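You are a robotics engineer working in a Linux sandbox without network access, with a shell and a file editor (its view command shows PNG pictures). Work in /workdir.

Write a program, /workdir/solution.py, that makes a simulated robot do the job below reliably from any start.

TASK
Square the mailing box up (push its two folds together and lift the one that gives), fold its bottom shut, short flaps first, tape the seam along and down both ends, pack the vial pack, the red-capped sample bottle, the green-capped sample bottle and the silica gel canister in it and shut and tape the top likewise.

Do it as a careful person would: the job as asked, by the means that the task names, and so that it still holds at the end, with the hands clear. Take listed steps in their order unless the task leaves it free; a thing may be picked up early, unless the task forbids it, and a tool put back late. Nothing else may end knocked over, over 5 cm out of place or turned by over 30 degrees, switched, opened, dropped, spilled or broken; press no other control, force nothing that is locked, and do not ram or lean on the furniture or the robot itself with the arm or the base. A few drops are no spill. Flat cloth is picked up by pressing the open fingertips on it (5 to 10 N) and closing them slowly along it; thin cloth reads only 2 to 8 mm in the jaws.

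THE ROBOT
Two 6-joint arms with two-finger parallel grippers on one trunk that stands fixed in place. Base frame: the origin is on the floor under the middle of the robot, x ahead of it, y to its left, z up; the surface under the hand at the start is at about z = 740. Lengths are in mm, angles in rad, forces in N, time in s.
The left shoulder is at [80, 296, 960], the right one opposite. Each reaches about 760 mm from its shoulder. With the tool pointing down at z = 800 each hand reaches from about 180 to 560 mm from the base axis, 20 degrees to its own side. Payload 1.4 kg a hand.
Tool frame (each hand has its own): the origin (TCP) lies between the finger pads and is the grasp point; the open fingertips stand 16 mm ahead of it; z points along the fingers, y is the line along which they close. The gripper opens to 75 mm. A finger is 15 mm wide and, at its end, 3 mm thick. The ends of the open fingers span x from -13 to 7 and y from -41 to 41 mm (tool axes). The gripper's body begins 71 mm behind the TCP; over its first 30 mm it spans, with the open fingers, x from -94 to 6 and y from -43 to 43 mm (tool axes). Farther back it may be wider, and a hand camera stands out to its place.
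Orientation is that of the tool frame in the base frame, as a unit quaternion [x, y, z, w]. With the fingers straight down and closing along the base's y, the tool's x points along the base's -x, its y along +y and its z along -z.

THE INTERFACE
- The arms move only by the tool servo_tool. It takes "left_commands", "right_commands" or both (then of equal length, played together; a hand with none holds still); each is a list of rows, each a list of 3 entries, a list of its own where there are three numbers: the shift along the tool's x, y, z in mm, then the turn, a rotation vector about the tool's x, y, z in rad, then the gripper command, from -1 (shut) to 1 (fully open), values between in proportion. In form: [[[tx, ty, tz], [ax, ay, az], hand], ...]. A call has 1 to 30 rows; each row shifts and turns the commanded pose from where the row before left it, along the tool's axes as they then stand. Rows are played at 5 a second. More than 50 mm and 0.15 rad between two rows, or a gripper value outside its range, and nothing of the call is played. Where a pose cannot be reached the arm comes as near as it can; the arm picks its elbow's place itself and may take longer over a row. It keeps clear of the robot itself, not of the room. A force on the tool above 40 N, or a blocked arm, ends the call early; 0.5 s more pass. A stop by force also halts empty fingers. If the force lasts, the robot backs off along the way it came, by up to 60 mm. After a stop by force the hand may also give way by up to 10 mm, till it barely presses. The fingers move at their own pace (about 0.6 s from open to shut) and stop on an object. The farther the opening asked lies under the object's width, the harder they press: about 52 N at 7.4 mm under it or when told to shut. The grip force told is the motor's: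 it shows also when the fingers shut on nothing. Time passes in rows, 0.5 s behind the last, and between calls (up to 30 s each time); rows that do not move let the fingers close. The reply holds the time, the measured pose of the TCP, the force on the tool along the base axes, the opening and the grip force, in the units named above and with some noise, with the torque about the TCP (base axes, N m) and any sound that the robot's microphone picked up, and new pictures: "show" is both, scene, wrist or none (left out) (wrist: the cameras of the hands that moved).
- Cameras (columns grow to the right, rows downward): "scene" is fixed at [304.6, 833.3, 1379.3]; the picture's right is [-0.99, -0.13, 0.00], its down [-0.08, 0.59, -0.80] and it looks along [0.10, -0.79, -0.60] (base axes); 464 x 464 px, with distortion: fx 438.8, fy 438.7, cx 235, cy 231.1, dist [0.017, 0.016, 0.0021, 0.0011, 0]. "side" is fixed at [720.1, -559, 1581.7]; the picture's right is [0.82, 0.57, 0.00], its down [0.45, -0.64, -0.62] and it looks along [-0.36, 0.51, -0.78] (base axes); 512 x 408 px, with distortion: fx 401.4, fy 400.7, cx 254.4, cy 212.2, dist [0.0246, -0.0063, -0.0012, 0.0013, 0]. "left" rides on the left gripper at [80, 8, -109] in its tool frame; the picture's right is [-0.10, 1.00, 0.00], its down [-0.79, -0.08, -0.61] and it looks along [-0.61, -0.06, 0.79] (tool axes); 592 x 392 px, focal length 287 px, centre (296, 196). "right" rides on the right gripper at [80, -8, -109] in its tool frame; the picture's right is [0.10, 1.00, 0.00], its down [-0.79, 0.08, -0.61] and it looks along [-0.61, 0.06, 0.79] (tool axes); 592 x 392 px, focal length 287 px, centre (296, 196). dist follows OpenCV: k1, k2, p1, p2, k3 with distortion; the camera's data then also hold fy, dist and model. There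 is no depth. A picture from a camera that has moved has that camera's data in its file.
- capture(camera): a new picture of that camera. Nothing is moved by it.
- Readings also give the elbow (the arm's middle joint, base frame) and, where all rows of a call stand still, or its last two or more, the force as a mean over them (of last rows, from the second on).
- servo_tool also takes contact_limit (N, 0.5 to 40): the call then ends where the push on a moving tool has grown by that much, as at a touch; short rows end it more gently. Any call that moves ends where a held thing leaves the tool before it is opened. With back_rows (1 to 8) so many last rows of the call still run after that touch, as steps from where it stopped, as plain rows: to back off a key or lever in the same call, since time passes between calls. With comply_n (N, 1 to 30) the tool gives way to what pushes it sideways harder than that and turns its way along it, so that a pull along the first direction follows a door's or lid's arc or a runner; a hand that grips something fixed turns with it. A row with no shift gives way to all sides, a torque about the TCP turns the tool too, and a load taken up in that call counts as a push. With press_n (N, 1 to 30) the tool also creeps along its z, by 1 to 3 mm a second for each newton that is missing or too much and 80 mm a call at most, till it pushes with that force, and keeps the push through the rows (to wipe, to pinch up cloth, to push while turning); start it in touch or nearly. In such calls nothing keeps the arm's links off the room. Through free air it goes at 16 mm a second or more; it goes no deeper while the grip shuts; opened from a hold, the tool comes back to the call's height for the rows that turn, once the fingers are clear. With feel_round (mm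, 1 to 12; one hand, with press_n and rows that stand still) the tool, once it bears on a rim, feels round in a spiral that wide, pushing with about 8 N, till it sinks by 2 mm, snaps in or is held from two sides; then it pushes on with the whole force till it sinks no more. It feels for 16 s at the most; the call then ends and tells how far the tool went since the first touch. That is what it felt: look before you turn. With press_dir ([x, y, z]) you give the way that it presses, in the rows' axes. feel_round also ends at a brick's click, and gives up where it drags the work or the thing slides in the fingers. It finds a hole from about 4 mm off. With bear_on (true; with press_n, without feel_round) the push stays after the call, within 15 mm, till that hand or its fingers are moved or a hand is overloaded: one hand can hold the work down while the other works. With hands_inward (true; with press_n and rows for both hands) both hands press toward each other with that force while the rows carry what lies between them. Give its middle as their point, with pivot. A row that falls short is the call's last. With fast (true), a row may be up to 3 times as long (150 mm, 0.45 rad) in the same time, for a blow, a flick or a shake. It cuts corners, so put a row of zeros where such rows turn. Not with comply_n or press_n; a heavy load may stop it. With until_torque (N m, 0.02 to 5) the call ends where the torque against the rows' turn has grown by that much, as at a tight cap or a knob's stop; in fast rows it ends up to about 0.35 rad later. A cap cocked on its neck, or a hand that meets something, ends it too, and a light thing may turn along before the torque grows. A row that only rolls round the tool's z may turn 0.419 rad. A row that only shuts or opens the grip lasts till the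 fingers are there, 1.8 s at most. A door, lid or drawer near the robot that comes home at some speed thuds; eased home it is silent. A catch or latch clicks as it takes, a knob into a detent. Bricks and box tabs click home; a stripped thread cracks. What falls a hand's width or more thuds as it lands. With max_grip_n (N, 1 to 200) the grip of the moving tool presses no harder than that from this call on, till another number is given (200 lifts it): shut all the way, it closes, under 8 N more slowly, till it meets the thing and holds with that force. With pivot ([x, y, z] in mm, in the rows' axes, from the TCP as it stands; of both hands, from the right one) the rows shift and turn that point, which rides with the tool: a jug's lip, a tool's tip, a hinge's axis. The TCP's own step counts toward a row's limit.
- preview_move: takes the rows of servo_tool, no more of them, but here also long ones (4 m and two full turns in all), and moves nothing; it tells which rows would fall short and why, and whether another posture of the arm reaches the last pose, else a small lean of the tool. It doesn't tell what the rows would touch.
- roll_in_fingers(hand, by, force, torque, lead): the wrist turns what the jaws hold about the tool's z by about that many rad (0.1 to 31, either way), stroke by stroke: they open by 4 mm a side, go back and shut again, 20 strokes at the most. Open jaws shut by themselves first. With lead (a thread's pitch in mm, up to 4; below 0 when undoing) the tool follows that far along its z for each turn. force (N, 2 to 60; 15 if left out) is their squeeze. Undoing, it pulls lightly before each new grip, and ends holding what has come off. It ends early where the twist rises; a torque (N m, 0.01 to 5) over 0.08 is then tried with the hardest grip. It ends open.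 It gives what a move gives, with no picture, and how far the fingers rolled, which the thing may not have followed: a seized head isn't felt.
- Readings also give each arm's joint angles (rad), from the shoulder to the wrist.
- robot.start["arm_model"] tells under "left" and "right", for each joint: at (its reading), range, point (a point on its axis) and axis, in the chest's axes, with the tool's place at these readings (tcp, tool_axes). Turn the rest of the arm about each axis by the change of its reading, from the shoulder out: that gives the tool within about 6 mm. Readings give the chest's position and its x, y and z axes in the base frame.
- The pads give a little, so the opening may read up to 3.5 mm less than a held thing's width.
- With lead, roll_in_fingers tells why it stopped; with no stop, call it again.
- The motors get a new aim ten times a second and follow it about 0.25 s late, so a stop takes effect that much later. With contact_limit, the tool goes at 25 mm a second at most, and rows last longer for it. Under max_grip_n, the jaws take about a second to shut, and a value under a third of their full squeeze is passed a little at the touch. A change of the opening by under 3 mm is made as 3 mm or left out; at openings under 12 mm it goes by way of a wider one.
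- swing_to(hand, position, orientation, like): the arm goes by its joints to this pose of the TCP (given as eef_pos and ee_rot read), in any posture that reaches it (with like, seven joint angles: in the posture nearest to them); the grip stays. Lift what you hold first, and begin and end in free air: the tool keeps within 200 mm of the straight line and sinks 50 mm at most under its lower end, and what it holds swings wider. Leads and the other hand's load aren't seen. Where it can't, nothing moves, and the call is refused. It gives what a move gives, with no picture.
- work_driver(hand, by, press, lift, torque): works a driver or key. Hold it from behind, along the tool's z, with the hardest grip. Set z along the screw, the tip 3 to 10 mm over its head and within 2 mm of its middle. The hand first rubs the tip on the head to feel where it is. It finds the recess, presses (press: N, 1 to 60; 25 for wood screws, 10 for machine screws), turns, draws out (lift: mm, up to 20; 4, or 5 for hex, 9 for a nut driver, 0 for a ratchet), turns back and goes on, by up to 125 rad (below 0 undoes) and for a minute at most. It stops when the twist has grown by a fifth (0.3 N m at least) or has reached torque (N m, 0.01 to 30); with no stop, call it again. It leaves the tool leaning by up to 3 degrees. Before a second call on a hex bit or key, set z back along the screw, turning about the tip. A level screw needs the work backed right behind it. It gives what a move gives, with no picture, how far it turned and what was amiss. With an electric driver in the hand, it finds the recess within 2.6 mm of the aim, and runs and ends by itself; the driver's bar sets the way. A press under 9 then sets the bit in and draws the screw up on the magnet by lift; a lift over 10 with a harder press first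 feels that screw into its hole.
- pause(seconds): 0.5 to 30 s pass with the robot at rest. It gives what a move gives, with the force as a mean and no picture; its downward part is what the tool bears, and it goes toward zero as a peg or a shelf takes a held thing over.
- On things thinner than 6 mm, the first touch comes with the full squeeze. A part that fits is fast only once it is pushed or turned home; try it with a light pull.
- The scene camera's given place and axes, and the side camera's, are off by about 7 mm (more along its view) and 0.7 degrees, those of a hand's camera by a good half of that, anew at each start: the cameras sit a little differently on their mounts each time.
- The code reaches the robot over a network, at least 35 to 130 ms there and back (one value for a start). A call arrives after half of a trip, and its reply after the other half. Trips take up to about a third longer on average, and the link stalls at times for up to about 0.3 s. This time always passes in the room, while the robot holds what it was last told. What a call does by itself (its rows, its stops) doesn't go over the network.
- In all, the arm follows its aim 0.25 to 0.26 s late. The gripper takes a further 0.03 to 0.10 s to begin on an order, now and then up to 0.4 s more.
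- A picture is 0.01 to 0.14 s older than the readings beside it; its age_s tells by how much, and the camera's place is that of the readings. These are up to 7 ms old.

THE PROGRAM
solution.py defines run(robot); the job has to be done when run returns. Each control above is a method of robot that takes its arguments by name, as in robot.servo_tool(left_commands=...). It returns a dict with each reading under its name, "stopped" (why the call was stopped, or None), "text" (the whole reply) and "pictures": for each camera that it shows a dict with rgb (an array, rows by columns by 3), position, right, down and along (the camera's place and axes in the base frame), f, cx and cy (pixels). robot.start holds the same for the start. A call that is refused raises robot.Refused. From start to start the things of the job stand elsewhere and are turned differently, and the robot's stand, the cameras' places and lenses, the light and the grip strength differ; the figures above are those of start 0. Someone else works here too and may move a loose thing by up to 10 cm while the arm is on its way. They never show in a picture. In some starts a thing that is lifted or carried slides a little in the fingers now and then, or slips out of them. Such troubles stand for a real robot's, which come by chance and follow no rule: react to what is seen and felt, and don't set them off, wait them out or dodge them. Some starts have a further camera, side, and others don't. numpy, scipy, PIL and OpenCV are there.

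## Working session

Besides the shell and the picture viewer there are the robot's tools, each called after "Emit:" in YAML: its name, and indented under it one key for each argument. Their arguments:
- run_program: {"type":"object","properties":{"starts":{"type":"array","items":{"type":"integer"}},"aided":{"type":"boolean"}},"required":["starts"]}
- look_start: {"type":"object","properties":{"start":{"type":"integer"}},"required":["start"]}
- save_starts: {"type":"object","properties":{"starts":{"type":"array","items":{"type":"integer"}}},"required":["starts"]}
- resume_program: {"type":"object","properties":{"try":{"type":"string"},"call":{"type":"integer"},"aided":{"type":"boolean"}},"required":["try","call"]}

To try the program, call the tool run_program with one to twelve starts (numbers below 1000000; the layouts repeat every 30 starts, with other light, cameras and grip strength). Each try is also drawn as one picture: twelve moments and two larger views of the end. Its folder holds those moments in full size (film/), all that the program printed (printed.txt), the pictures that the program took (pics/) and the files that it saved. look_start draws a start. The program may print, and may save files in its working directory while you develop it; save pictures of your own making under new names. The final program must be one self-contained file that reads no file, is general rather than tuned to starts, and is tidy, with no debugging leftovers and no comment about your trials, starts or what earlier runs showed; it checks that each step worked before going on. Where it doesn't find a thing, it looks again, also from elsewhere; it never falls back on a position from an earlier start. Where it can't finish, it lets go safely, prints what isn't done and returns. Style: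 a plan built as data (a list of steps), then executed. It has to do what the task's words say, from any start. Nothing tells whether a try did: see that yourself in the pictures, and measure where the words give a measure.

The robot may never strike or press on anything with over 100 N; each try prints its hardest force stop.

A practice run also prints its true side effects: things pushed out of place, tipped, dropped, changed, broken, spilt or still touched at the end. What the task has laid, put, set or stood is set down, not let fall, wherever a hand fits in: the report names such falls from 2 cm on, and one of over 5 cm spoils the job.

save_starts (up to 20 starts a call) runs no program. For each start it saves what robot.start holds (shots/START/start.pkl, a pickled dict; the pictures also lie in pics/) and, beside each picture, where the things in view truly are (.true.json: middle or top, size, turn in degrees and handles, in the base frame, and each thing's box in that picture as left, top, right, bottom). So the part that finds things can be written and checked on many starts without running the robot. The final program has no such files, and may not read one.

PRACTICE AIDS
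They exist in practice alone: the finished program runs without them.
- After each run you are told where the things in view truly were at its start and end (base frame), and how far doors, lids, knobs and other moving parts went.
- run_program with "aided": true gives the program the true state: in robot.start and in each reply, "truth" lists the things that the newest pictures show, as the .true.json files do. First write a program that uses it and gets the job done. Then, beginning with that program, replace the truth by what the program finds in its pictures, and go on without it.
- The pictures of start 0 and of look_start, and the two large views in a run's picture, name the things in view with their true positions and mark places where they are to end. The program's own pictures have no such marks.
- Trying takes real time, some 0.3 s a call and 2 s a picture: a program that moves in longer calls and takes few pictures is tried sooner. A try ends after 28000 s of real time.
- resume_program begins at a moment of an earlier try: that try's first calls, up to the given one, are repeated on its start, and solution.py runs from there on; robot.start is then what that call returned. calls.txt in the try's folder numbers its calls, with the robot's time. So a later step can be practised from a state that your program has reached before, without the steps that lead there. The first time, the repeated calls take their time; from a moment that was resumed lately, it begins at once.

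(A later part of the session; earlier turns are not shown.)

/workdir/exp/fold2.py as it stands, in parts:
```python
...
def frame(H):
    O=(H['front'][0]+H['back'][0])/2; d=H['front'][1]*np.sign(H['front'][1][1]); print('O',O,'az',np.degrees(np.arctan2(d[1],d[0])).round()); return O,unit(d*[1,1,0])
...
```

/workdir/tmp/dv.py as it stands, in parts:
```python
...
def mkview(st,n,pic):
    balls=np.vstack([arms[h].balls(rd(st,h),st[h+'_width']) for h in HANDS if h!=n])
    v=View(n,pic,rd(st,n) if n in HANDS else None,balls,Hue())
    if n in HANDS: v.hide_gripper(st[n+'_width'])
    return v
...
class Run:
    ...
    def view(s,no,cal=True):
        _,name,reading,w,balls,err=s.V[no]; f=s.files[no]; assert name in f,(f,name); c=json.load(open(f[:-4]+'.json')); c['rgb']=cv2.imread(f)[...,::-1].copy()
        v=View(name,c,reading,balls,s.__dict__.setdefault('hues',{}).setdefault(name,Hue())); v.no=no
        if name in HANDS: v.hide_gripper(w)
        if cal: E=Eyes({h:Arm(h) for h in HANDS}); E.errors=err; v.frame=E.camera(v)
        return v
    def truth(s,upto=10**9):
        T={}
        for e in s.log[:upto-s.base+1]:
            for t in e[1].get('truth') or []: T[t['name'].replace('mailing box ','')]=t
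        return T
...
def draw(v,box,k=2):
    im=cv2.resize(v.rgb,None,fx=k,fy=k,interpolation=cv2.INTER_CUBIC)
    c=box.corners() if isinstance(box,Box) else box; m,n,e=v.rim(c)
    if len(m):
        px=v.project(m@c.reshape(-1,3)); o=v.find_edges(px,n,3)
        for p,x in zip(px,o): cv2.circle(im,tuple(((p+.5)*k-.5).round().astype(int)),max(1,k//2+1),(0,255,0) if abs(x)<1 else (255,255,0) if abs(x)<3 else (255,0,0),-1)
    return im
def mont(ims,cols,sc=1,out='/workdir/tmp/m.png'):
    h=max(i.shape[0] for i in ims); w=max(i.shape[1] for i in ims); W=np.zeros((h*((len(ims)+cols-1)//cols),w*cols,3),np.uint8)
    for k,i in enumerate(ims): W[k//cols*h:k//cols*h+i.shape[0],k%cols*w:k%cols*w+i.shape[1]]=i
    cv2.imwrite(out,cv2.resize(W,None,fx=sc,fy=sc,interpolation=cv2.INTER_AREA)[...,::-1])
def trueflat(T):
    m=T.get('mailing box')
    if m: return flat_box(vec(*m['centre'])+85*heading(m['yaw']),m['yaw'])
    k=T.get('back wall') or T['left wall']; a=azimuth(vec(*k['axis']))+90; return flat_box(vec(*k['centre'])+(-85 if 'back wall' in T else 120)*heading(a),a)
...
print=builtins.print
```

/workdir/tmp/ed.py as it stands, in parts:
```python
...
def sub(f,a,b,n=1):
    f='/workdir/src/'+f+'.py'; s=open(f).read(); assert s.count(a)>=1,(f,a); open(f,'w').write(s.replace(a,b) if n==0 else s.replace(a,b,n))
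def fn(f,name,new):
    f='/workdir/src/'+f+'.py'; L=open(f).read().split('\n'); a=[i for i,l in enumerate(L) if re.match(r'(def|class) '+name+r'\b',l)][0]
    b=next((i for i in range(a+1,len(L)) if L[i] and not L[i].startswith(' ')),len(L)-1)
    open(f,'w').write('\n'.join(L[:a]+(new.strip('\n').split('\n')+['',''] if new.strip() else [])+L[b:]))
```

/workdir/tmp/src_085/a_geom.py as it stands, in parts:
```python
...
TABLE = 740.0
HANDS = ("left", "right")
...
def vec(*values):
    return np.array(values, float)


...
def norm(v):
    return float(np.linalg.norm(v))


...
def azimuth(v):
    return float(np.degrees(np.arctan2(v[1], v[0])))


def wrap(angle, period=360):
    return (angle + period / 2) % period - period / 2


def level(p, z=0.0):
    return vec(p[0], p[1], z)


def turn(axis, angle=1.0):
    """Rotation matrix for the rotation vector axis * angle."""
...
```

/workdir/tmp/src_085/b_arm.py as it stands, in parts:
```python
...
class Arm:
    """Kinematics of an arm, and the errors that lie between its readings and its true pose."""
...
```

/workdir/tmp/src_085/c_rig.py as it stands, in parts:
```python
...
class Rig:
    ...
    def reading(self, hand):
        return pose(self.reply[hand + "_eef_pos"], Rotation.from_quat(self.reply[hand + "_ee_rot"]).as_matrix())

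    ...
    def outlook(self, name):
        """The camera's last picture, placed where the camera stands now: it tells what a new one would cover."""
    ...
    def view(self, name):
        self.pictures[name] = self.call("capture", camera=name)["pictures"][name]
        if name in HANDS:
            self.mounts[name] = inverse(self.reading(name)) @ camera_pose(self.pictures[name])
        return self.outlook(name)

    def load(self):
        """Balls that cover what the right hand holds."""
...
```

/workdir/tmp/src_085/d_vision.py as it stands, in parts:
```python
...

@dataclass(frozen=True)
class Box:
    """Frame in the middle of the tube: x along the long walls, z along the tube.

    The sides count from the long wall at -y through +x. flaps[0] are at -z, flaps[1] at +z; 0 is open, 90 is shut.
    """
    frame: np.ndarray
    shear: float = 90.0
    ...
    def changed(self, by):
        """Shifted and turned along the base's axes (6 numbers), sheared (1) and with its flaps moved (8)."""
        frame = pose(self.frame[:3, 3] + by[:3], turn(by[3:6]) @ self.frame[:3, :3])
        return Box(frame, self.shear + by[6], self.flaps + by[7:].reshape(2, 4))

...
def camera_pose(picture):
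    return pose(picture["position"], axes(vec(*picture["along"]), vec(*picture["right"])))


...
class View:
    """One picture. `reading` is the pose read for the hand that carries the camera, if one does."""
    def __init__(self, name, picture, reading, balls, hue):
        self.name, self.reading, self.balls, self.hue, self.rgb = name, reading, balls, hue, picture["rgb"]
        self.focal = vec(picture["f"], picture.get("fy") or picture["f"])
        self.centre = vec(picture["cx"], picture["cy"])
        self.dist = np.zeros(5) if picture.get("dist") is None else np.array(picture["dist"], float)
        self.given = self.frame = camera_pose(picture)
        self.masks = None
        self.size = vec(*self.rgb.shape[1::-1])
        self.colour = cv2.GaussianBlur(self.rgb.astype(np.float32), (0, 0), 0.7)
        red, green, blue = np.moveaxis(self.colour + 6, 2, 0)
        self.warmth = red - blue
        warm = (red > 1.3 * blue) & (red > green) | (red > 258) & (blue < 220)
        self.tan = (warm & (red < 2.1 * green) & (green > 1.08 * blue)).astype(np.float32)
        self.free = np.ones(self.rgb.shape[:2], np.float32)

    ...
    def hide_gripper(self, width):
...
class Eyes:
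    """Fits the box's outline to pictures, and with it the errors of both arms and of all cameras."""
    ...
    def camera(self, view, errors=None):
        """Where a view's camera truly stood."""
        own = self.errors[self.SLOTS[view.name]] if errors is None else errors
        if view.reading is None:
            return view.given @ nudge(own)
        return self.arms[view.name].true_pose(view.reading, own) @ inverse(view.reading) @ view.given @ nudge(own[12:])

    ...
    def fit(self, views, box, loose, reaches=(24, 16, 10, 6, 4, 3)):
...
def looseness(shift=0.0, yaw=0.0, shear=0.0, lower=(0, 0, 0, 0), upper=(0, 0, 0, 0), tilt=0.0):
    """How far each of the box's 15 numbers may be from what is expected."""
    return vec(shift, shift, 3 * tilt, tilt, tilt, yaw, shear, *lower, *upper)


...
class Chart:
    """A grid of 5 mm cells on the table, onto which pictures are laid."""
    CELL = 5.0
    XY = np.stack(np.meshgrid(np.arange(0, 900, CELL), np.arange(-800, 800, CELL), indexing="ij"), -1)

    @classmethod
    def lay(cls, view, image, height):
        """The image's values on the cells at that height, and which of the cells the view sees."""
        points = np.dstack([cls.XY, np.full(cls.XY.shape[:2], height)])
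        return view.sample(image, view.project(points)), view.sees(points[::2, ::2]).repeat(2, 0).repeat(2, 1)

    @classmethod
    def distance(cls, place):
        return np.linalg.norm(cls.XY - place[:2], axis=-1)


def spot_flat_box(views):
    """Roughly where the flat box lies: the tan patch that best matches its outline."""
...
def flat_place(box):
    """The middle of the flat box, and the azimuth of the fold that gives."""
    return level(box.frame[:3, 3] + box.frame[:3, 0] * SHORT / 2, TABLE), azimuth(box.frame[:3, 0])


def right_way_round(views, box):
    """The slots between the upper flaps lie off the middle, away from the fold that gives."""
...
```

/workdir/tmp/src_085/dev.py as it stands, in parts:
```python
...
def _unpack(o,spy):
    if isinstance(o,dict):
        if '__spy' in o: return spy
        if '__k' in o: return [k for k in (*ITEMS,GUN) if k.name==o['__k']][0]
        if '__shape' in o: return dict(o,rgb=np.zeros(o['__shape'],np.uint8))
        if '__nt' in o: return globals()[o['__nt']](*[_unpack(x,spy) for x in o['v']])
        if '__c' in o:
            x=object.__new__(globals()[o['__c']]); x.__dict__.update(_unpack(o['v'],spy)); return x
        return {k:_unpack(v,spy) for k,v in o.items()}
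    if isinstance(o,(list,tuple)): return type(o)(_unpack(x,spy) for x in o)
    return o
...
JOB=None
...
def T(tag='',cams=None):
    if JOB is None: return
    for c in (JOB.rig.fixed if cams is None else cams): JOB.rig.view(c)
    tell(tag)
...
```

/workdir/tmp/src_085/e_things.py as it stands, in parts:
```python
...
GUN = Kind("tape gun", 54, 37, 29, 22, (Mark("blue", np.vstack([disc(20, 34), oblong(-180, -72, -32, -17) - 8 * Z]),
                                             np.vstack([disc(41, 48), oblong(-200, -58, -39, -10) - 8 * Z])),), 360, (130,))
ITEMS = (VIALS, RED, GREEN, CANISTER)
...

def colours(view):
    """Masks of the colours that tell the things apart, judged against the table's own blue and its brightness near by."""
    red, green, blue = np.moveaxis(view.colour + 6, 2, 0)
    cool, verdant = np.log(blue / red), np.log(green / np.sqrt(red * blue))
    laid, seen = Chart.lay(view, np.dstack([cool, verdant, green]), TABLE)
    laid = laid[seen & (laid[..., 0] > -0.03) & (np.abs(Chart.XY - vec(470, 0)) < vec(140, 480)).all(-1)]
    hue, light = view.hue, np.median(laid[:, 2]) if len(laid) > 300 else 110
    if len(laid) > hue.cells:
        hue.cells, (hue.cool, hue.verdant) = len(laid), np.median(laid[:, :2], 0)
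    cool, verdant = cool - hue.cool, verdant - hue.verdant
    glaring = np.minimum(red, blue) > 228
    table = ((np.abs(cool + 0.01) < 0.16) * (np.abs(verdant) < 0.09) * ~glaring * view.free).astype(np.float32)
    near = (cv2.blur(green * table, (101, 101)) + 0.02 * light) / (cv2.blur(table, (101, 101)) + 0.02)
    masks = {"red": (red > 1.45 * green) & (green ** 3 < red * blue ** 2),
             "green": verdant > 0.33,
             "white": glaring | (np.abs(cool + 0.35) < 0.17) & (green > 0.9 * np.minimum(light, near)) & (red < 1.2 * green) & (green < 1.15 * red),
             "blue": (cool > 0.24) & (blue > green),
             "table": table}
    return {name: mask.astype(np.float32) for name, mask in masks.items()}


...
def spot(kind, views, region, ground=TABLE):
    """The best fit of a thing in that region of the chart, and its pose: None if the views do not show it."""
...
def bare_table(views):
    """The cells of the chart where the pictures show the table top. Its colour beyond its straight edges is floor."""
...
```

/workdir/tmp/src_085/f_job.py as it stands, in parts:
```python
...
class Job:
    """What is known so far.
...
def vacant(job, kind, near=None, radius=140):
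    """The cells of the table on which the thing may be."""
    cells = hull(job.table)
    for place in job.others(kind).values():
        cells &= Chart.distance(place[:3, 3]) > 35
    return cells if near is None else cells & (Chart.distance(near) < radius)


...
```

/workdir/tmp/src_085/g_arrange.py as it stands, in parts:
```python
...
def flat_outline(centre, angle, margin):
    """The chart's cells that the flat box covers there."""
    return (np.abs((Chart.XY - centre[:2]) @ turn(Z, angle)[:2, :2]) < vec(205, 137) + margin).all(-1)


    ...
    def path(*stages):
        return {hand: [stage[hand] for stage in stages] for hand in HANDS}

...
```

View /workdir/tmp/m.png

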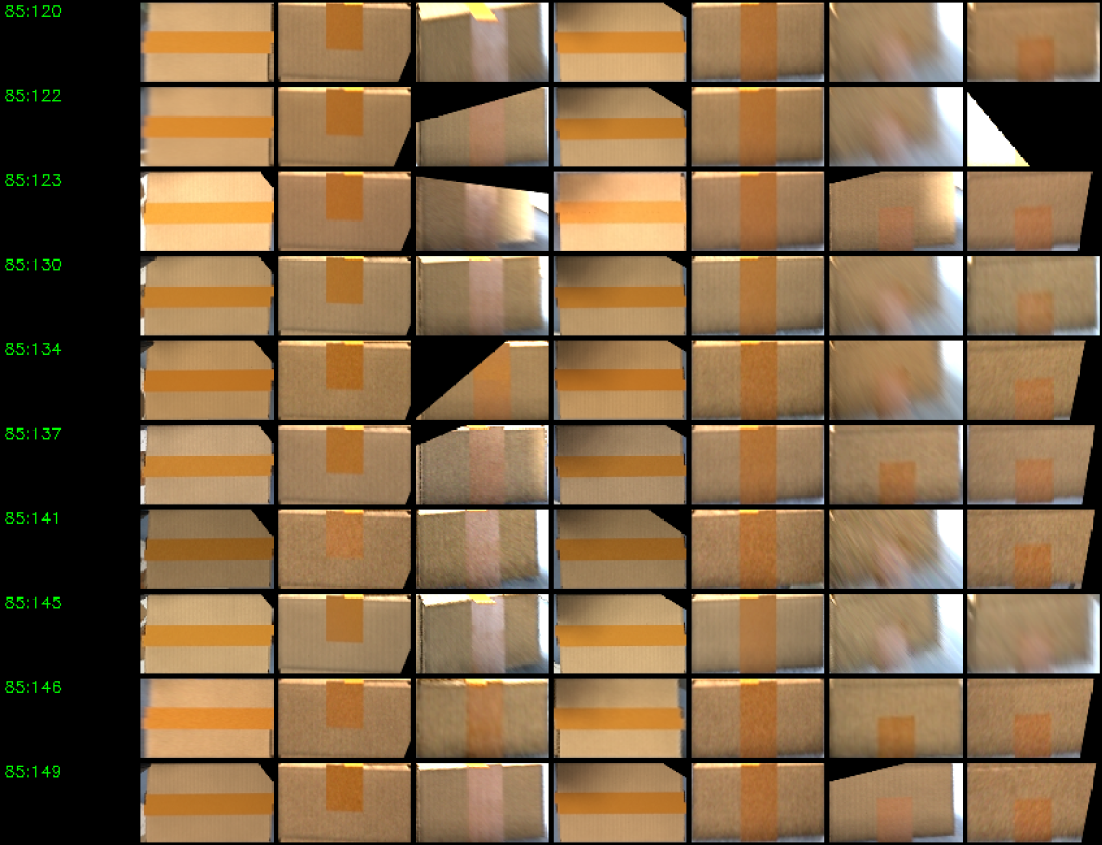

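View /workdir/runs/085_start125/film.png

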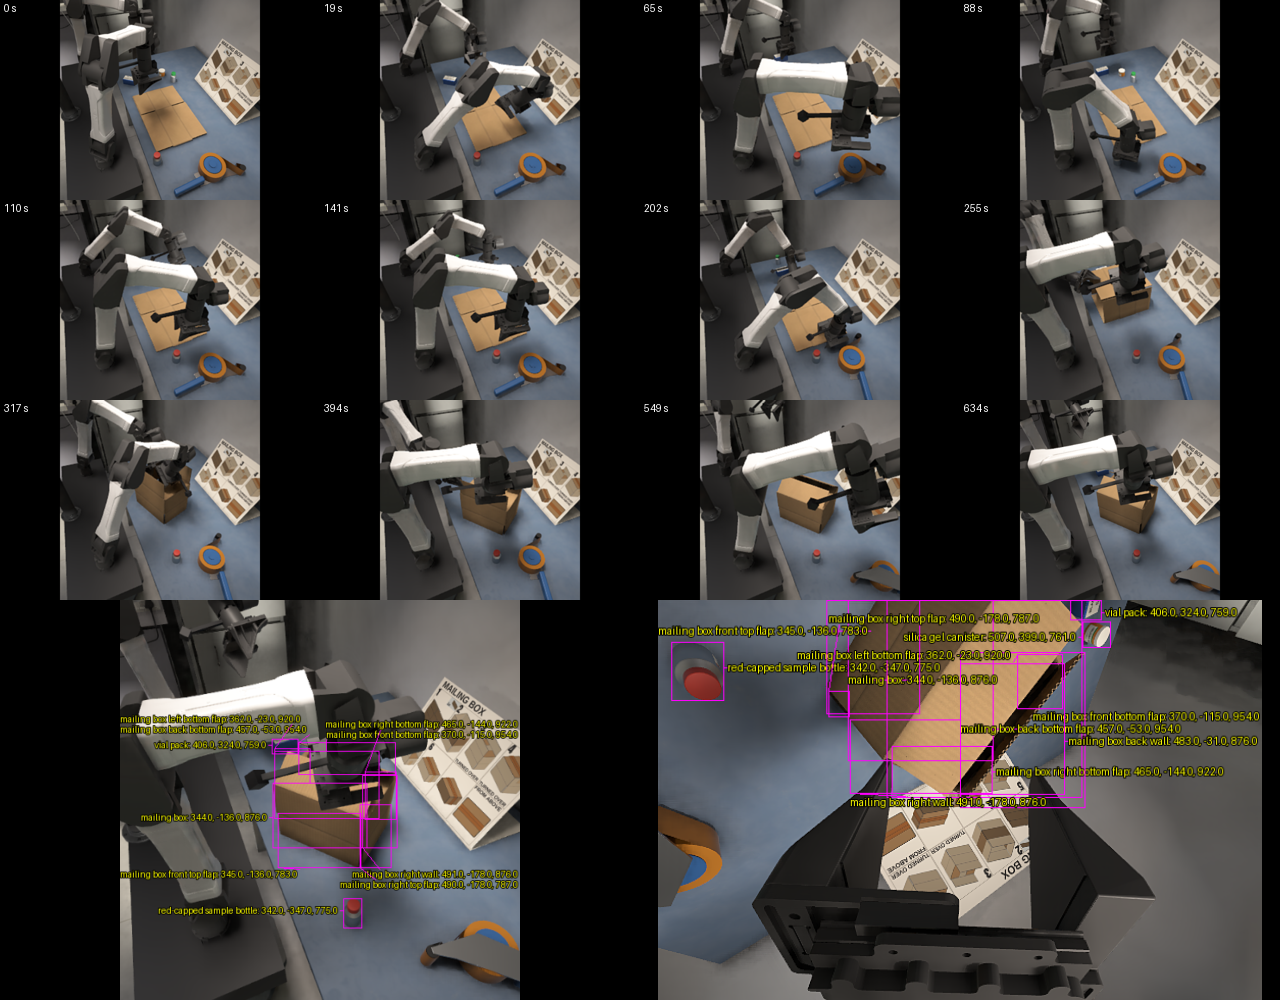

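```bash
cd /workdir; ./lg 85:125 199 222 r gun; cat runs/085_start125/printed.txt | tail -20 | cut -c1-400
```

```text
199 serv R[ 475 -515 924] F[-7 5 -3] w75 [354, -147, 876.0] -51.0 t90 bbf=47 fbf=48 lbf=95 rbf=92 bw=92 [([473, -452, 769.0], 70, 0)] 
200 serv R[ 475 -516 887] F[1 0 1] w75 [354, -147, 876.0] -51.0 t90 bbf=47 fbf=48 lbf=95 rbf=92 bw=92 [([473, -452, 769.0], 70, 0)] 
202 serv R[ 473 -521 793] F[-2 1 0] w52 [354, -147, 876.0] -51.0 t90 bbf=47 fbf=48 lbf=95 rbf=92 bw=92 [([473, -452, 769.0], 70, 0)] 
203 serv R[ 473 -521 789] F[ 0 -0 1] w52 [354, -147, 876.0] -51.0 t90 bbf=47 fbf=48 lbf=95 rbf=92 bw=92 [([473, -452, 769.0], 70, 0)] 
204 serv R[ 474 -522 754] F[ 0 -1 0] w52 [354, -147, 876.0] -51.0 t90 bbf=47 fbf=48 lbf=95 rbf=92 bw=92 [([473, -452, 769.0], 70, 0)] 
205 serv R[ 473 -521 752] F[-0 0 0] w22 [354, -147, 876.0] -51.0 t90 bbf=47 fbf=48 lbf=95 rbf=92 bw=92 [([474, -453, 769.0], 71, 0)] 
207 serv R[ 477 -521 846] F[-5 3 -6] w22 [354, -147, 876.0] -51.0 t90 bbf=47 fbf=48 lbf=95 rbf=92 bw=92 [([478, -455, 862.0], 71, 0)] 
208 serv R[ 466 -446 1073] F[ 4 -4 -2] w22 [354, -147, 876.0] -51.0 t90 bbf=47 fbf=48 lbf=95 rbf=92 bw=92 [([427, -474, 1029.0], -160, 60)] 
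209 serv R[ 466 -445 1074] F[ 1 -0 -3] w22 [354, -147, 876.0] -51.0 t90 bbf=47 fbf=48 lbf=95 rbf=92 bw=92 [([427, -474, 1030.0], -160, 60)] 
210 serv R[ 466 -445 1074] F[ 2 -1 -3] w22 [354, -147, 876.0] -51.0 t90 bbf=47 fbf=48 lbf=95 rbf=92 bw=92 [([427, -474, 1030.0], -160, 60)] 
211 serv R[ 466 -445 1074] F[ 2 -1 -4] w22 [354, -147, 876.0] -51.0 t90 bbf=54 fbf=55 lbf=95 rbf=92 bw=92 [([427, -474, 1030.0], -160, 60)] 
212 serv R[ 466 -445 1074] F[ 1 -1 -3] w22 [354, -147, 876.0] -51.0 t90 bbf=68 fbf=70 lbf=95 rbf=92 bw=92 [([426, -474, 1030.0], -160, 60)] 
213 serv R[ 466 -445 1074] F[ 1 -2 -3] w22 [354, -147, 876.0] -51.0 t90 bbf=86 fbf=87 lbf=95 rbf=92 bw=92 [([426, -474, 1030.0], -160, 60)] 
214 serv R[ 466 -445 1074] F[ 1 -0 -3] w22 [354, -147, 876.0] -51.0 t90 bbf=90 fbf=90 lbf=95 rbf=92 bw=92 [([426, -474, 1030.0], -160, 61)] 
215 serv R[ 553 -427 1118] F[-0 0 0] w0 [355, -149, 876.0] -51.0 t90 bbf=78 fbf=80 lbf=95 rbf=92 bw=92 [([426, -474, 1030.0], -160, 61)] stopped in row 5 (right hand): the held thing left the tool; thud
216 paus R[ 553 -428 1118] F[ 1 -0 0] w0 [355, -149, 876.0] -51.0 t90 bbf=78 fbf=80 lbf=95 rbf=92 bw=92 [([426, -474, 1030.0], -160, 61)] 
217 serv R[ 553 -428 1118] F[ 0 -1 0] w20 [355, -149, 876.0] -51.0 t90 bbf=78 fbf=79 lbf=95 rbf=92 bw=92 [([426, -474, 1030.0], -160, 61)] 
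218 serv R[ 516 -446 1128] F[ 2 -0 1] w20 [355, -149, 876.0] -51.0 t90 bbf=78 fbf=79 lbf=95 rbf=92 bw=92 [([426, -474, 1030.0], -160, 61)] 
219 serv R[ 516 -446 1128] F[ 2 -2 -0] w20 [355, -149, 876.0] -51.0 t90 bbf=78 fbf=79 lbf=95 rbf=92 bw=92 [([426, -474, 1030.0], -160, 61)] 
220 serv R[ 516 -446 1128] F[ 2 -1 2] w20 [344, -136, 876.0] -51.0 t90 bbf=52 fbf=52 lbf=95 rbf=92 bw=92 [([426, -474, 1030.0], -160, 61)] 
221 serv R[ 311 -237 1086] F[-2 -1 -2] w75 [344, -136, 876.0] -51.0 t90 bbf=52 fbf=52 lbf=95 rbf=92 bw=92 [([426, -474, 1030.0], -160, 61)] 
222 swin R[ 310 -237 1085] F[-1 -2 -0] w75 [344, -136, 876.0] -51.0 t90 bbf=52 fbf=52 lbf=95 rbf=92 bw=92 [([426, -474, 1030.0], -160, 61)] 
  !stop 215 stopped in row 5 (right hand): the held thing left the tool; the commanded pose is now the measured one
bottom: tape the seam: a move was cut short (stopped in row 5 (right hand): the held thing left the tool; the commanded pose is now the measured one)
bottom: tape the seam: the tape gun is not in sight
bottom: tape the seam: the tape gun is not in sight
bottom: tape the seam: the tape gun is not in sight
bottom: tape the seam: the tape gun is not in sight
Not done: bottom: tape the seam; tip it onto its side; stand it on its bottom; pack the vial pack; pack the red-capped sample bottle; pack the green-capped sample bottle; pack the silica gel canister; top: fold the short flaps; top: fold the far long flap; top
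real 938 s 90 pics
```

```bash
cd /workdir; cat runs/085_start129/dev.txt | cut -c1-200; cat > tmp/a.py <<'E'
exec(open('/workdir/tmp/dv.py').read())
R=Run('85:129')
for f in R.fits: print(f[0],round(f[4],2),f[5].astype(int).tolist())
nos,b0,loose,b1,share,counts=R.fits[1]
vs=[R.view(n) for n in nos]; E=Eyes({h:Arm(h) for h in HANDS}); fit=E.fit(vs,_unpack(b0,None),loose,(40,24,16,10,6,4,3,3)); print(fit.share,fit.errors.round(1))
mont([draw(v,fit.box,1) for v in vs],4,.7)
E
python3 tmp/a.py
```

```text
find the box and the things: the pictures of the flat box do not agree
find the box and the things: the pictures of the flat box do not agree
find the box and the things: the pictures of the flat box do not agree
find the box and the things: the pictures of the flat box do not agree
Not done: find the box and the things; make room: vial pack; make room: red-capped sample bottle; make room: green-capped sample bottle; make room: silica gel canister; slide the flat box into reach; 
real 298 s 64 pics
[2, 3, 4, 5] 0.71 [[230, 234], [11, 27], [152, 152], [0, 141]]
[2, 3, 4, 5, 8, 9, 12, 13, 16, 17, 20, 21, 24, 25, 28, 29] 0.55 [[230, 233], [11, 30], [153, 153], [0, 146], [86, 89], [0, 91], [127, 132], [0, 114], [118, 122], [0, 117], [160, 161], [0, 206], [129, 129], [0, 120], [61, 61], [0, 50]]
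[37, 38, 39, 40] 0.71 [[233, 234], [4, 20], [149, 152], [0, 140]]
[37, 38, 39, 40, 43, 44, 47, 48, 51, 52, 55, 56, 59, 60, 63, 64] 0.55 [[234, 234], [5, 25], [149, 154], [0, 143], [81, 83], [0, 95], [129, 133], [0, 114], [112, 117], [0, 117], [159, 161], [0, 197], [130, 131], [0, 129], [57, 57], [0, 36]]
[72, 73, 74, 75] 0.7 [[233, 234], [11, 31], [146, 152], [0, 138]]
[72, 73, 74, 75, 78, 79, 82, 83, 86, 87, 90, 91, 94, 95, 98, 99] 0.55 [[234, 234], [12, 34], [148, 155], [0, 143], [88, 89], [0, 95], [129, 133], [0, 115], [117, 120], [0, 114], [164, 165], [0, 201], [131, 131], [0, 122], [54, 54], [0, 46]]
[107, 108, 109, 110] 0.7 [[231, 233], [5, 20], [148, 148], [0, 144]]
[107, 108, 109, 110, 113, 114, 117, 118, 121, 122, 125, 126, 129, 130, 133, 134] 0.55 [[231, 234], [4, 22], [148, 151], [0, 136], [83, 85], [0, 94], [125, 130], [0, 111], [114, 120], [0, 115], [157, 157], [0, 195], [132, 133], [0, 126], [59, 59], [0, 46]]
0.5501535312180144 [  1.1   0.3   0.7   1.7  -2.2  -6.1   2.8   0.6  -3.4   0.3  -0.7   0.    0.   -0.2 -13.1   0.1   0.4  -0.2   0.    0.    0.    0.    0.    0.    0.    0.    0.    0.    0.    0.    0.    0.    0.    0.    0.    0.
  -0.3   2.1  14.7  -0.5  -0.2  -0.    1.1   1.6  -1.7  -0.2   0.2  -0.1]
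```

View /workdir/tmp/m.png

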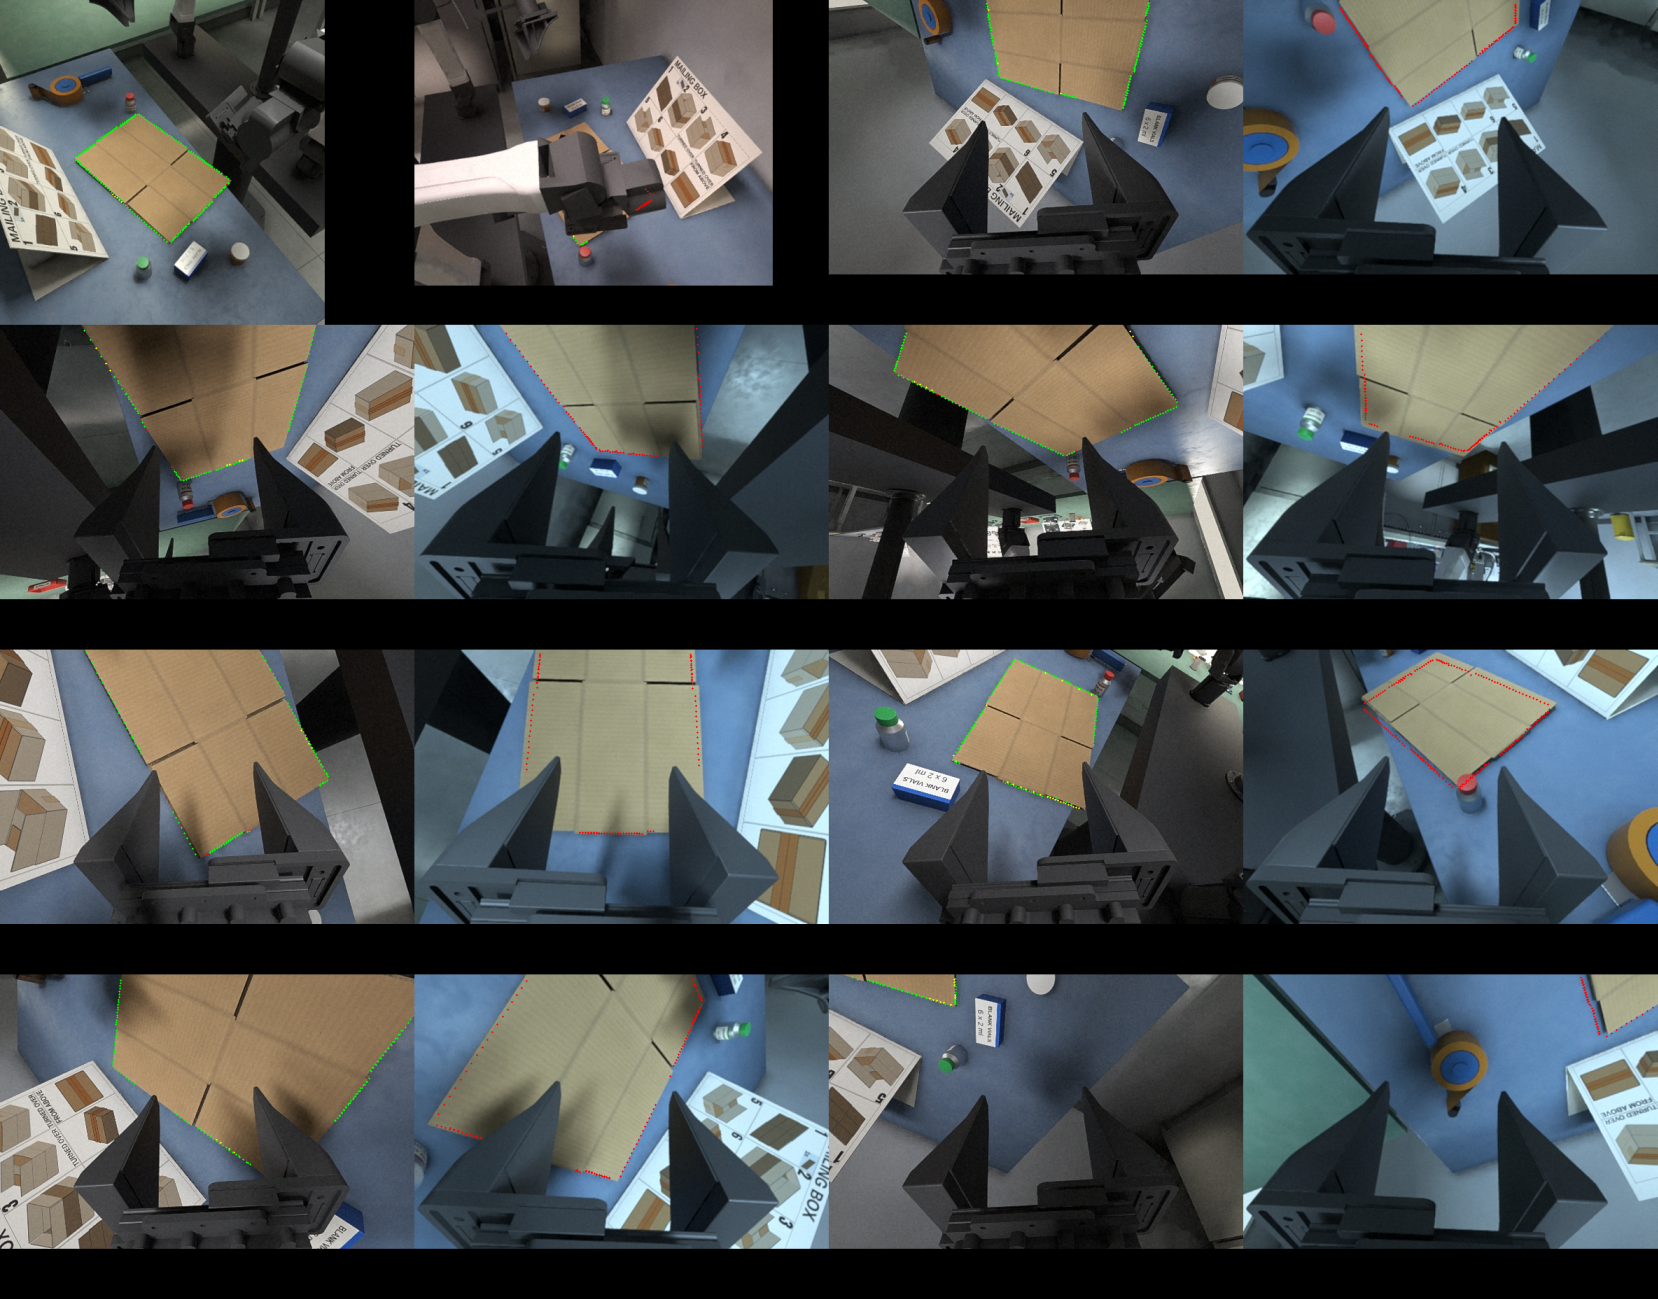

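```bash
cd /workdir; cat > tmp/a.py <<'E'
exec(open('/workdir/tmp/dv.py').read())
from multiprocessing import Pool
def one(d):
    r=os.path.basename(d).replace('_start',':'); R=Run(r)
    if R.base: return []
    nos,b0,loose,b1,share,counts=R.fits[1]; box=_unpack(b1,None); out=[]
    err=R.V[min([n for n in R.V if n>nos[-1]] or [nos[-1]])][5]; E=Eyes({h:Arm(h) for h in HANDS}); E.errors=err
    D={}
    for n in nos:
        v=R.view(n,False); v.frame=E.camera(v); colours(v)
        red,green,blue=np.moveaxis(v.colour+6,2,0); im=np.dstack([np.log(blue/red),np.log(green/np.sqrt(red*blue)),green])
        laid,seen=Chart.lay(v,im,TABLE+8); c=laid[seen&flat_outline(*flat_place(box),-20)]
        D.setdefault(v.name,[]).append(c)
    for n,c in D.items():
        c=np.vstack(c); h=R.hues[n]
        if len(c)>50: out.append((r,n,h.cells,h.cool,h.verdant,*np.median(c,0),*np.percentile(c[:,0],[5,95])))
    return out
ds=[d for r in('079','080','084','085','077','078') for d in sorted(glob.glob(f'/workdir/runs/{r}_*'))]
with Pool(6) as p: A=sum(p.map(one,ds),[])
pickle.dump(A,open('tmp/hue.pkl','wb'))
M=np.array([a[2:] for a in A],float); np.set_printoptions(precision=2)
print(len(M)); 
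for k,n in enumerate('cells cool verd ccool cverd cgreen c5 c95'.split()): print(n,np.percentile(M[:,k],[0,2,10,50,90,98,100]))
print('card-table',np.percentile(M[:,3]-M[:,1],[0,2,10,50,90,98,100]),np.percentile(M[:,4]-M[:,2],[0,2,10,50,90,98,100]))
A.sort(key=lambda a:a[5])
for a in A[:8]+A[-10:]: print(a[:3],np.array(a[3:]))
A.sort(key=lambda a:a[5]-a[3])
print()
for a in A[:6]+A[-8:]: print(a[:3],np.array(a[3:]))
E
nproc; time python3 tmp/a.py
```

```text
2
261
cells [1806.  2081.6 3181.  4422.  5812.  6786.2 7903. ]
cool [0.02 0.09 0.12 0.21 0.3  0.39 0.62]
verd [-0.04 -0.02 -0.02 -0.    0.01  0.02  0.03]
ccool [-0.72 -0.7  -0.67 -0.57 -0.47 -0.39 -0.18]
cverd [0.03 0.04 0.05 0.07 0.08 0.09 0.1 ]
cgreen [118.99 129.13 141.86 162.61 186.74 204.31 213.89]
c5 [-0.76 -0.73 -0.7  -0.61 -0.52 -0.43 -0.21]
c95 [-0.7  -0.67 -0.63 -0.54 -0.34 -0.01  0.1 ]
card-table [-0.84 -0.83 -0.81 -0.79 -0.74 -0.71 -0.66] [0.05 0.06 0.06 0.07 0.07 0.08 0.08]
('078:36', 'left', 3421) [  0.09   0.01  -0.72   0.08 154.3   -0.75  -0.7 ]
('079:36', 'left', 3417) [  0.09   0.01  -0.72   0.08 154.32  -0.75  -0.7 ]
('080:65', 'side', 5343) [  0.09  -0.02  -0.72   0.05 142.37  -0.76  -0.47]
('077:25', 'left', 4031) [  0.09  -0.02  -0.7    0.05 153.29  -0.74  -0.67]
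('079:36', 'right', 3625) [  0.11   0.01  -0.7    0.08 164.41  -0.73  -0.68]
('078:36', 'right', 3603) [  0.11   0.01  -0.7    0.08 164.4   -0.73  -0.68]
('077:0', 'right', 4382) [  0.11  -0.02  -0.7    0.06 170.16  -0.74  -0.66]
('085:149', 'side', 4847) [  0.05  -0.02  -0.69   0.05 154.93  -0.73  -0.67]
('079:59', 'side', 2905) [  0.36   0.01  -0.41   0.06 159.09  -0.43  -0.38]
('085:130', 'side', 5929) [  0.42   0.03  -0.4    0.1  154.26  -0.43  -0.34]
('079:59', 'left', 4027) [  0.39   0.    -0.39   0.06 195.91  -0.43  -0.37]
('080:59', 'left', 4050) [  0.39   0.    -0.39   0.06 195.94  -0.43  -0.37]
('079:58', 'scene', 7903) [  0.28  -0.    -0.39   0.06 180.58  -0.5    0.09]
('079:59', 'scene', 4643) [  0.37   0.02  -0.37   0.07 187.    -0.41   0.1 ]
('080:59', 'scene', 4583) [  0.37   0.02  -0.37   0.07 186.72  -0.41   0.1 ]
('079:59', 'right', 3572) [  0.44   0.01  -0.35   0.07 166.26  -0.4   -0.33]
('080:59', 'right', 3590) [  0.44   0.01  -0.35   0.07 166.6   -0.4   -0.33]
('085:129', 'right', 5310) [  0.62   0.03  -0.18   0.09 162.02  -0.21  -0.16]

('085:146', 'right', 5029) [  0.18  -0.01  -0.66   0.06 118.99  -0.69  -0.63]
('080:70', 'right', 5084) [  0.25  -0.01  -0.59   0.06 129.02  -0.62  -0.56]
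('078:42', 'right', 4889) [  0.25   0.01  -0.58   0.08 159.49  -0.61  -0.56]
('080:70', 'scene', 3679) [  0.23  -0.01  -0.6    0.06 125.96  -0.63  -0.57]
('085:134', 'right', 5330) [  0.16   0.01  -0.67   0.08 144.6   -0.7   -0.64]
('085:130', 'right', 5213) [  0.26   0.    -0.56   0.07 139.83  -0.6   -0.54]
('078:17', 'side', 6783) [  0.24   0.    -0.47   0.06 172.46  -0.52  -0.44]
('077:9', 'scene', 3776) [  0.24  -0.02  -0.48   0.05 203.86  -0.52  -0.44]
('084:113', 'left', 4711) [  0.18  -0.01  -0.52   0.07 213.89  -0.6   -0.4 ]
('079:53', 'scene', 6742) [  0.2   -0.02  -0.51   0.05 198.53  -0.53  -0.49]
('078:46', 'side', 5501) [  0.13  -0.02  -0.55   0.06 180.75  -0.6   -0.51]
('078:31', 'side', 5793) [  0.02  -0.02  -0.66   0.07 199.56  -0.71  -0.59]
('079:58', 'scene', 7903) [  0.28  -0.    -0.39   0.06 180.58  -0.5    0.09]
('078:31', 'scene', 3815) [  0.09  -0.01  -0.57   0.07 203.03  -0.66  -0.18]
real	1m24.641s
user	2m35.345s
sys	0m8.449s
```

```bash
cd /workdir; cat tmp/ed.py tmp/t8.py; cat tmp/sp_test.py | head -50; grep -n "hue\|Hue" src/*.py
```

```text
import re
def sub(f,a,b,n=1):
    f='/workdir/src/'+f+'.py'; s=open(f).read(); assert s.count(a)>=1,(f,a); open(f,'w').write(s.replace(a,b) if n==0 else s.replace(a,b,n))
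def fn(f,name,new):
    f='/workdir/src/'+f+'.py'; L=open(f).read().split('\n'); a=[i for i,l in enumerate(L) if re.match(r'(def|class) '+name+r'\b',l)][0]
    b=next((i for i in range(a+1,len(L)) if L[i] and not L[i].startswith(' ')),len(L)-1)
    open(f,'w').write('\n'.join(L[:a]+(new.strip('\n').split('\n')+['',''] if new.strip() else [])+L[b:]))
exec(open('/workdir/tmp/dv.py').read())
o=''
for d in sorted(glob.glob('/workdir/runs/08[04]_*')):
    r=d.split('/')[-1][1:].replace('_start',':'); R=Run(r); j=R.job(1)
    vs=[R.view(n) for n in sorted(R.V) if n<=29]
    for v in vs: v.frame=j.rig.eyes.camera(v)
    tb=bare_table(vs); old=dict(j.things); j.things={}; o+=f"{r} t{(tb!=j.table).sum()}"; j.table=tb; fs=[]
    for k in (*ITEMS,GUN):
        f,p=spot(k,vs,vacant(j,k)); j.things[k.name]=old[k.name]; fs.append((f,norm(p[:3,3]-old[k.name][:3,3]) if p is not None else 999,k.name[0]))
    o+=f" {min(fs)[0]:.2f}{min(fs)[2]} {max(x[1] for x in fs):.0f}; "
print(o)
exec(open('/workdir/tmp/dv.py').read())
import collections
S,Hv=pickle.load(open('tmp/sp.pkl','rb')); K={k.name:k for k in (*ITEMS,GUN)}; part=int(sys.argv[1]); ER=collections.defaultdict(list); done=set()
for r,ns,T in S[part::2]:
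    R=Run(r); E=R.job(1).rig.eyes
    if r=='078:36': E=Eyes({h:Arm(h) for h in HANDS}); E.errors=R.V[max(R.V)][5]
    def V(n):
        v=R.view(n,False); v.frame=E.camera(v); return v
    vs=[V(n) for n in ns]; taken=[]
    for name,k in K.items():
        p=spot(k,vs,None,taken=taken); t=T.get(name) or R.truth(ns[-1])['blue tape gun']; c=vec(*t['centre'])
        if k is GUN: c=c+turn(Z,t['yaw'])@vec(35,7.5,0)
        e=np.inf if p is None else norm(level(p[:3,3]-c)); 
        if p is not None: taken.append(p[:3,3]); ER['survey '+name].append(e)
        if e>12: print(r,name,'survey',e)
    cnt=collections.Counter()
    for rr,n,name,t,h in [x for x in Hv if x[0]==r]:
        cnt[name]+=1
        if cnt[name]>4: continue
        c=vec(*t['centre']); p=spot(K[name],[V(n)],c); e=np.inf if p is None else norm(level(p[:3,3]-c))
        if e>12: print(r,n,name,round(h),e)
        else: ER[('low ' if h<50 else 'high ')+name].append(e)
for k,v in sorted(ER.items()): print(k,len(v),np.percentile(v,(50,90,100)))
src/c_rig.py:35:        self.hues = {name: Hue() for name in self.pictures}
src/c_rig.py:67:        view = View(name, self.pictures[name], self.reading(name) if name in HANDS else None, balls, self.hues[name])
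src/d_vision.py:55:class Hue:
src/d_vision.py:65:    def __init__(self, name, picture, reading, balls, hue):
src/d_vision.py:66:        self.name, self.reading, self.balls, self.hue, self.rgb = name, reading, balls, hue, picture["rgb"]
src/dev.py:93:    if RESUME: name,st,tr=pickle.loads(base64.b64decode(RESUME)); JOB=_unpack(st,spy); TR.update({k:dict(v,at=0) for k,v in tr.items()}); first=[s.name for s in PLAN].index(name) if name else 0; JOB.rig.eyes.arms=JOB.rig.arms; JOB.rig.__dict__.setdefault('hues',{n:Hue() for n in JOB.rig.pictures}); JOB.__dict__.update({k:v for k,v in dict(loads={},shapes=[],astray={},mirror=0,packed=set()).items() if k not in JOB.__dict__})
src/e_things.py:60:    hue, light = view.hue, np.median(laid[:, 2]) if len(laid) > 300 else 110
src/e_things.py:61:    if len(laid) > hue.cells:
src/e_things.py:62:        hue.cells, (hue.cool, hue.verdant) = len(laid), np.median(laid[:, :2], 0)
src/e_things.py:63:    cool, verdant = cool - hue.cool, verdant - hue.verdant
```

```bash
cd /workdir; cat > tmp/e1.py <<'E'
exec(open('/workdir/tmp/ed.py').read())
sub('d_vision','''@dataclass
class Hue:
    """The table's colour as one camera shows it, from the picture that had most of the table in it."""
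    cells: int = 300
    cool: float = 0.22
    verdant: float = 0.0
''','''def hues(colour):
    """How much bluer than red, and how much greener than either, the colours are."""
    red, green, blue = np.moveaxis(np.log(colour + 6), -1, 0)
    return blue - red, green - (red + blue) / 2


class Balance:
    """The gains that take one camera's colour cast out, judged by the picture that had most of the blue table in it."""
    TABLE_BLUE = 0.21

    def __init__(self):
        self.cells, self.gains = 300, np.ones(3, np.float32)

    def learn(self, view):
        """Returns whether the gains have changed."""
        laid, seen = Chart.lay(view, view.raw, TABLE)
        cool, verdant = hues(laid[seen & Chart.MIDDLE])
        table = (verdant < 0.05 + 0.1 * cool) & (cool > -0.3)
        if table.any():
            table &= np.abs(cool - np.percentile(cool[table], 70)) < 0.2
        if table.sum() <= self.cells:
            return False
        cast = np.median(cool[table]) - self.TABLE_BLUE
        gains = np.exp([cast / 2, -np.median(verdant[table]), -cast / 2], dtype=np.float32)
        self.cells, self.gains = table.sum(), gains / gains.min()
        return True
''')
sub('d_vision','''    def __init__(self, name, picture, reading, balls, hue):
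        self.name, self.reading, self.balls, self.hue, self.rgb = name, reading, balls, hue, picture["rgb"]''','''    def __init__(self, name, picture, reading, balls, gains):
        self.name, self.reading, self.balls, self.rgb = name, reading, balls, picture["rgb"]''')
sub('d_vision','''        self.colour = cv2.GaussianBlur(self.rgb.astype(np.float32), (0, 0), 0.7)
''','''        self.raw = cv2.GaussianBlur(self.rgb.astype(np.float32), (0, 0), 0.7)
        self.colour = np.minimum(self.raw * gains, 255)
''')
sub('d_vision','''indexing="ij"), -1)

    @classmethod
    def lay''','''indexing="ij"), -1)
    MIDDLE = (np.abs(XY - vec(470, 0)) < vec(140, 480)).all(-1)

    @classmethod
    def lay''')
sub('c_rig','self.hues = {name: Hue() for name in self.pictures}','self.balances = {name: Balance() for name in self.pictures}')
sub('c_rig','''        view = View(name, self.pictures[name], self.reading(name) if name in HANDS else None, balls, self.hues[name])''','''        reading = self.reading(name) if name in HANDS else None
        view = View(name, self.pictures[name], reading, balls, self.balances[name].gains)''')
sub('c_rig','''camera_pose(self.pictures[name])
        return self.outlook(name)
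''','''camera_pose(self.pictures[name])
        view = self.outlook(name)
        return self.outlook(name) if self.balances[name].learn(view) else view
''')
fn('e_things','colours','''
def colours(view):
    """Masks of the colours that tell the things apart, judged against the table's own blue and its brightness near by."""
    red, green, blue = np.moveaxis(view.colour + 6, 2, 0)
    cool, verdant = hues(view.colour)
    cool, glaring = cool - Balance.TABLE_BLUE, np.minimum(red, blue) > 228
    table = ((np.abs(cool + 0.01) < 0.16) * (np.abs(verdant) < 0.09) * ~glaring * view.free).astype(np.float32)
    laid, seen = Chart.lay(view, np.dstack([cool, green]), TABLE)
    laid = laid[seen & Chart.MIDDLE & (laid[..., 0] > -0.24)]
    light = np.median(laid[:, 1]) if len(laid) > 300 else 110
    near = (cv2.blur(green * table, (101, 101)) + 0.02 * light) / (cv2.blur(table, (101, 101)) + 0.02)
    pale = (np.abs(cool + 0.35) < 0.17) & (red < 1.2 * green) & (green < 1.15 * red)
    masks = {"red": (red > 1.45 * green) & (green ** 3 < red * blue ** 2),
             "green": verdant > 0.33,
             "white": glaring | pale & (green > 0.9 * np.minimum(light, near)),
             "blue": (cool > 0.24) & (blue > green),
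             "table": table}
    return {name: mask.astype(np.float32) for name, mask in masks.items()}
''')
sub('dev',"JOB.rig.__dict__.setdefault('hues',{n:Hue() for n in JOB.rig.pictures})","JOB.rig.__dict__.setdefault('balances',{n:Balance() for n in JOB.rig.pictures})")
sub('dev',"if '__c' in o:\n","if o.get('__c')=='Hue': return None\n        if '__c' in o:\n")
E
python3 tmp/e1.py
python3 - <<'E'
s=open('/workdir/tmp/dv.py').read()
s=s.replace("balls,Hue())","balls,np.ones(3,np.float32))")
old=s[s.index("        v=View(name,c,reading,balls,s.__dict__"):s.index("    def truth(")]
new='''        B=s.__dict__.setdefault('bal',{}).setdefault(name,Balance())
        if cal: E=Eyes({h:Arm(h) for h in HANDS}); E.errors=err
        for _ in range(2):
            v=View(name,c,reading,balls,B.gains); v.no=no
            if name in HANDS: v.hide_gripper(w)
            if cal: v.frame=E.camera(v)
            if _ or getattr(s,'nobal',0) or not B.learn(v): break
        return v
    def prime(s):
        for n in sorted(s.V)[:16]: s.view(n)
        return s
'''
s=s.replace(old,new); open('/workdir/tmp/dv.py','w').write(s)
E
cat > tmp/t9.py <<'E'
exec(open('/workdir/tmp/dv.py').read())
from multiprocessing import Pool
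def one(d):
    r=os.path.basename(d).replace('_start',':'); R=Run(r)
    if R.base: return ''
    nos,b0,loose,b1,share,counts=R.fits[1]; G={}; vs=[]
    for n in nos:
        v=R.view(n); vs.append(v); G.setdefault(v.name,[]).append(np.log(R.bal[v.name].gains[0]/R.bal[v.name].gains[2]))
    E=Eyes({h:Arm(h) for h in HANDS}); box=E.fit(vs[:len(nos)-12],spot_flat_box(vs[:len(nos)-12]),looseness(25,6),(40,24,16,10,6,4)).box; box=right_way_round(vs[:len(nos)-12],box)
    fit=E.fit(vs,box,loose,(40,24,16,10,6,4,3,3)); T=R.truth(nos[-1]); tb=trueflat(T)
    o=f"{r} sh {share:.2f}>{fit.share:.2f} m{(fit.counts[:,0]-.5*fit.counts[:,1]+10).min():.0f} d{norm(fit.box.middle-_unpack(b1,None).middle):.1f} a{wrap(azimuth(fit.box.frame[:3,0])-azimuth(tb.frame[:3,0])):.0f} g{max(np.ptp(g) for g in G.values()):.2f}"
    class J: pass
    j=Job.__new__(Job); j.table=bare_table(vs); j.things={}; fs=[]
    for k in (*ITEMS,GUN):
        f,p=spot(k,vs,vacant(j,k)); t=T.get(k.name) or T.get('blue tape gun')
        c=vec(*t['centre'])+(turn(Z,t['yaw'])@vec(35,7.5,0) if k is GUN else 0)
        if p is not None: j.things[k.name]=p
        fs.append((f,norm(level(p[:3,3]-c)) if p is not None else 999,k.name[0]))
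    return o+f" {min(fs)[0]:.2f}{min(fs)[2]} e{max(x[1] for x in fs):.0f}"
ds=[d for r in sys.argv[1:] for d in sorted(glob.glob(f'/workdir/runs/{r}*'))]
with Pool(2) as p: print('\n'.join(x for x in p.map(one,ds,1) if x))
E
export OMP_NUM_THREADS=1 OPENBLAS_NUM_THREADS=1; time python3 tmp/t9.py 085 084 080 079 078_start3
```

```text
Still running in the background as job /tmp/bash_jobs.1000/95e04fc4a9c0 (pid 15458).
```

```bash
cd /tmp/bash_jobs.1000/95e04fc4a9c0; cat stdout; tail -20 stderr
```

```text
           ~^^^^^^^^^^
TypeError: 'NoneType' object is not subscriptable
"""

The above exception was the direct cause of the following exception:

Traceback (most recent call last):
  File "/workdir/tmp/t9.py", line 21, in <module>
    with Pool(2) as p: print('\n'.join(x for x in p.map(one,ds,1) if x))
                                                  ~~~~~^^^^^^^^^^
TypeError: 'NoneType' object is not subscriptable

real	10m6.162s
user	18m44.796s
sys	0m45.440s
```

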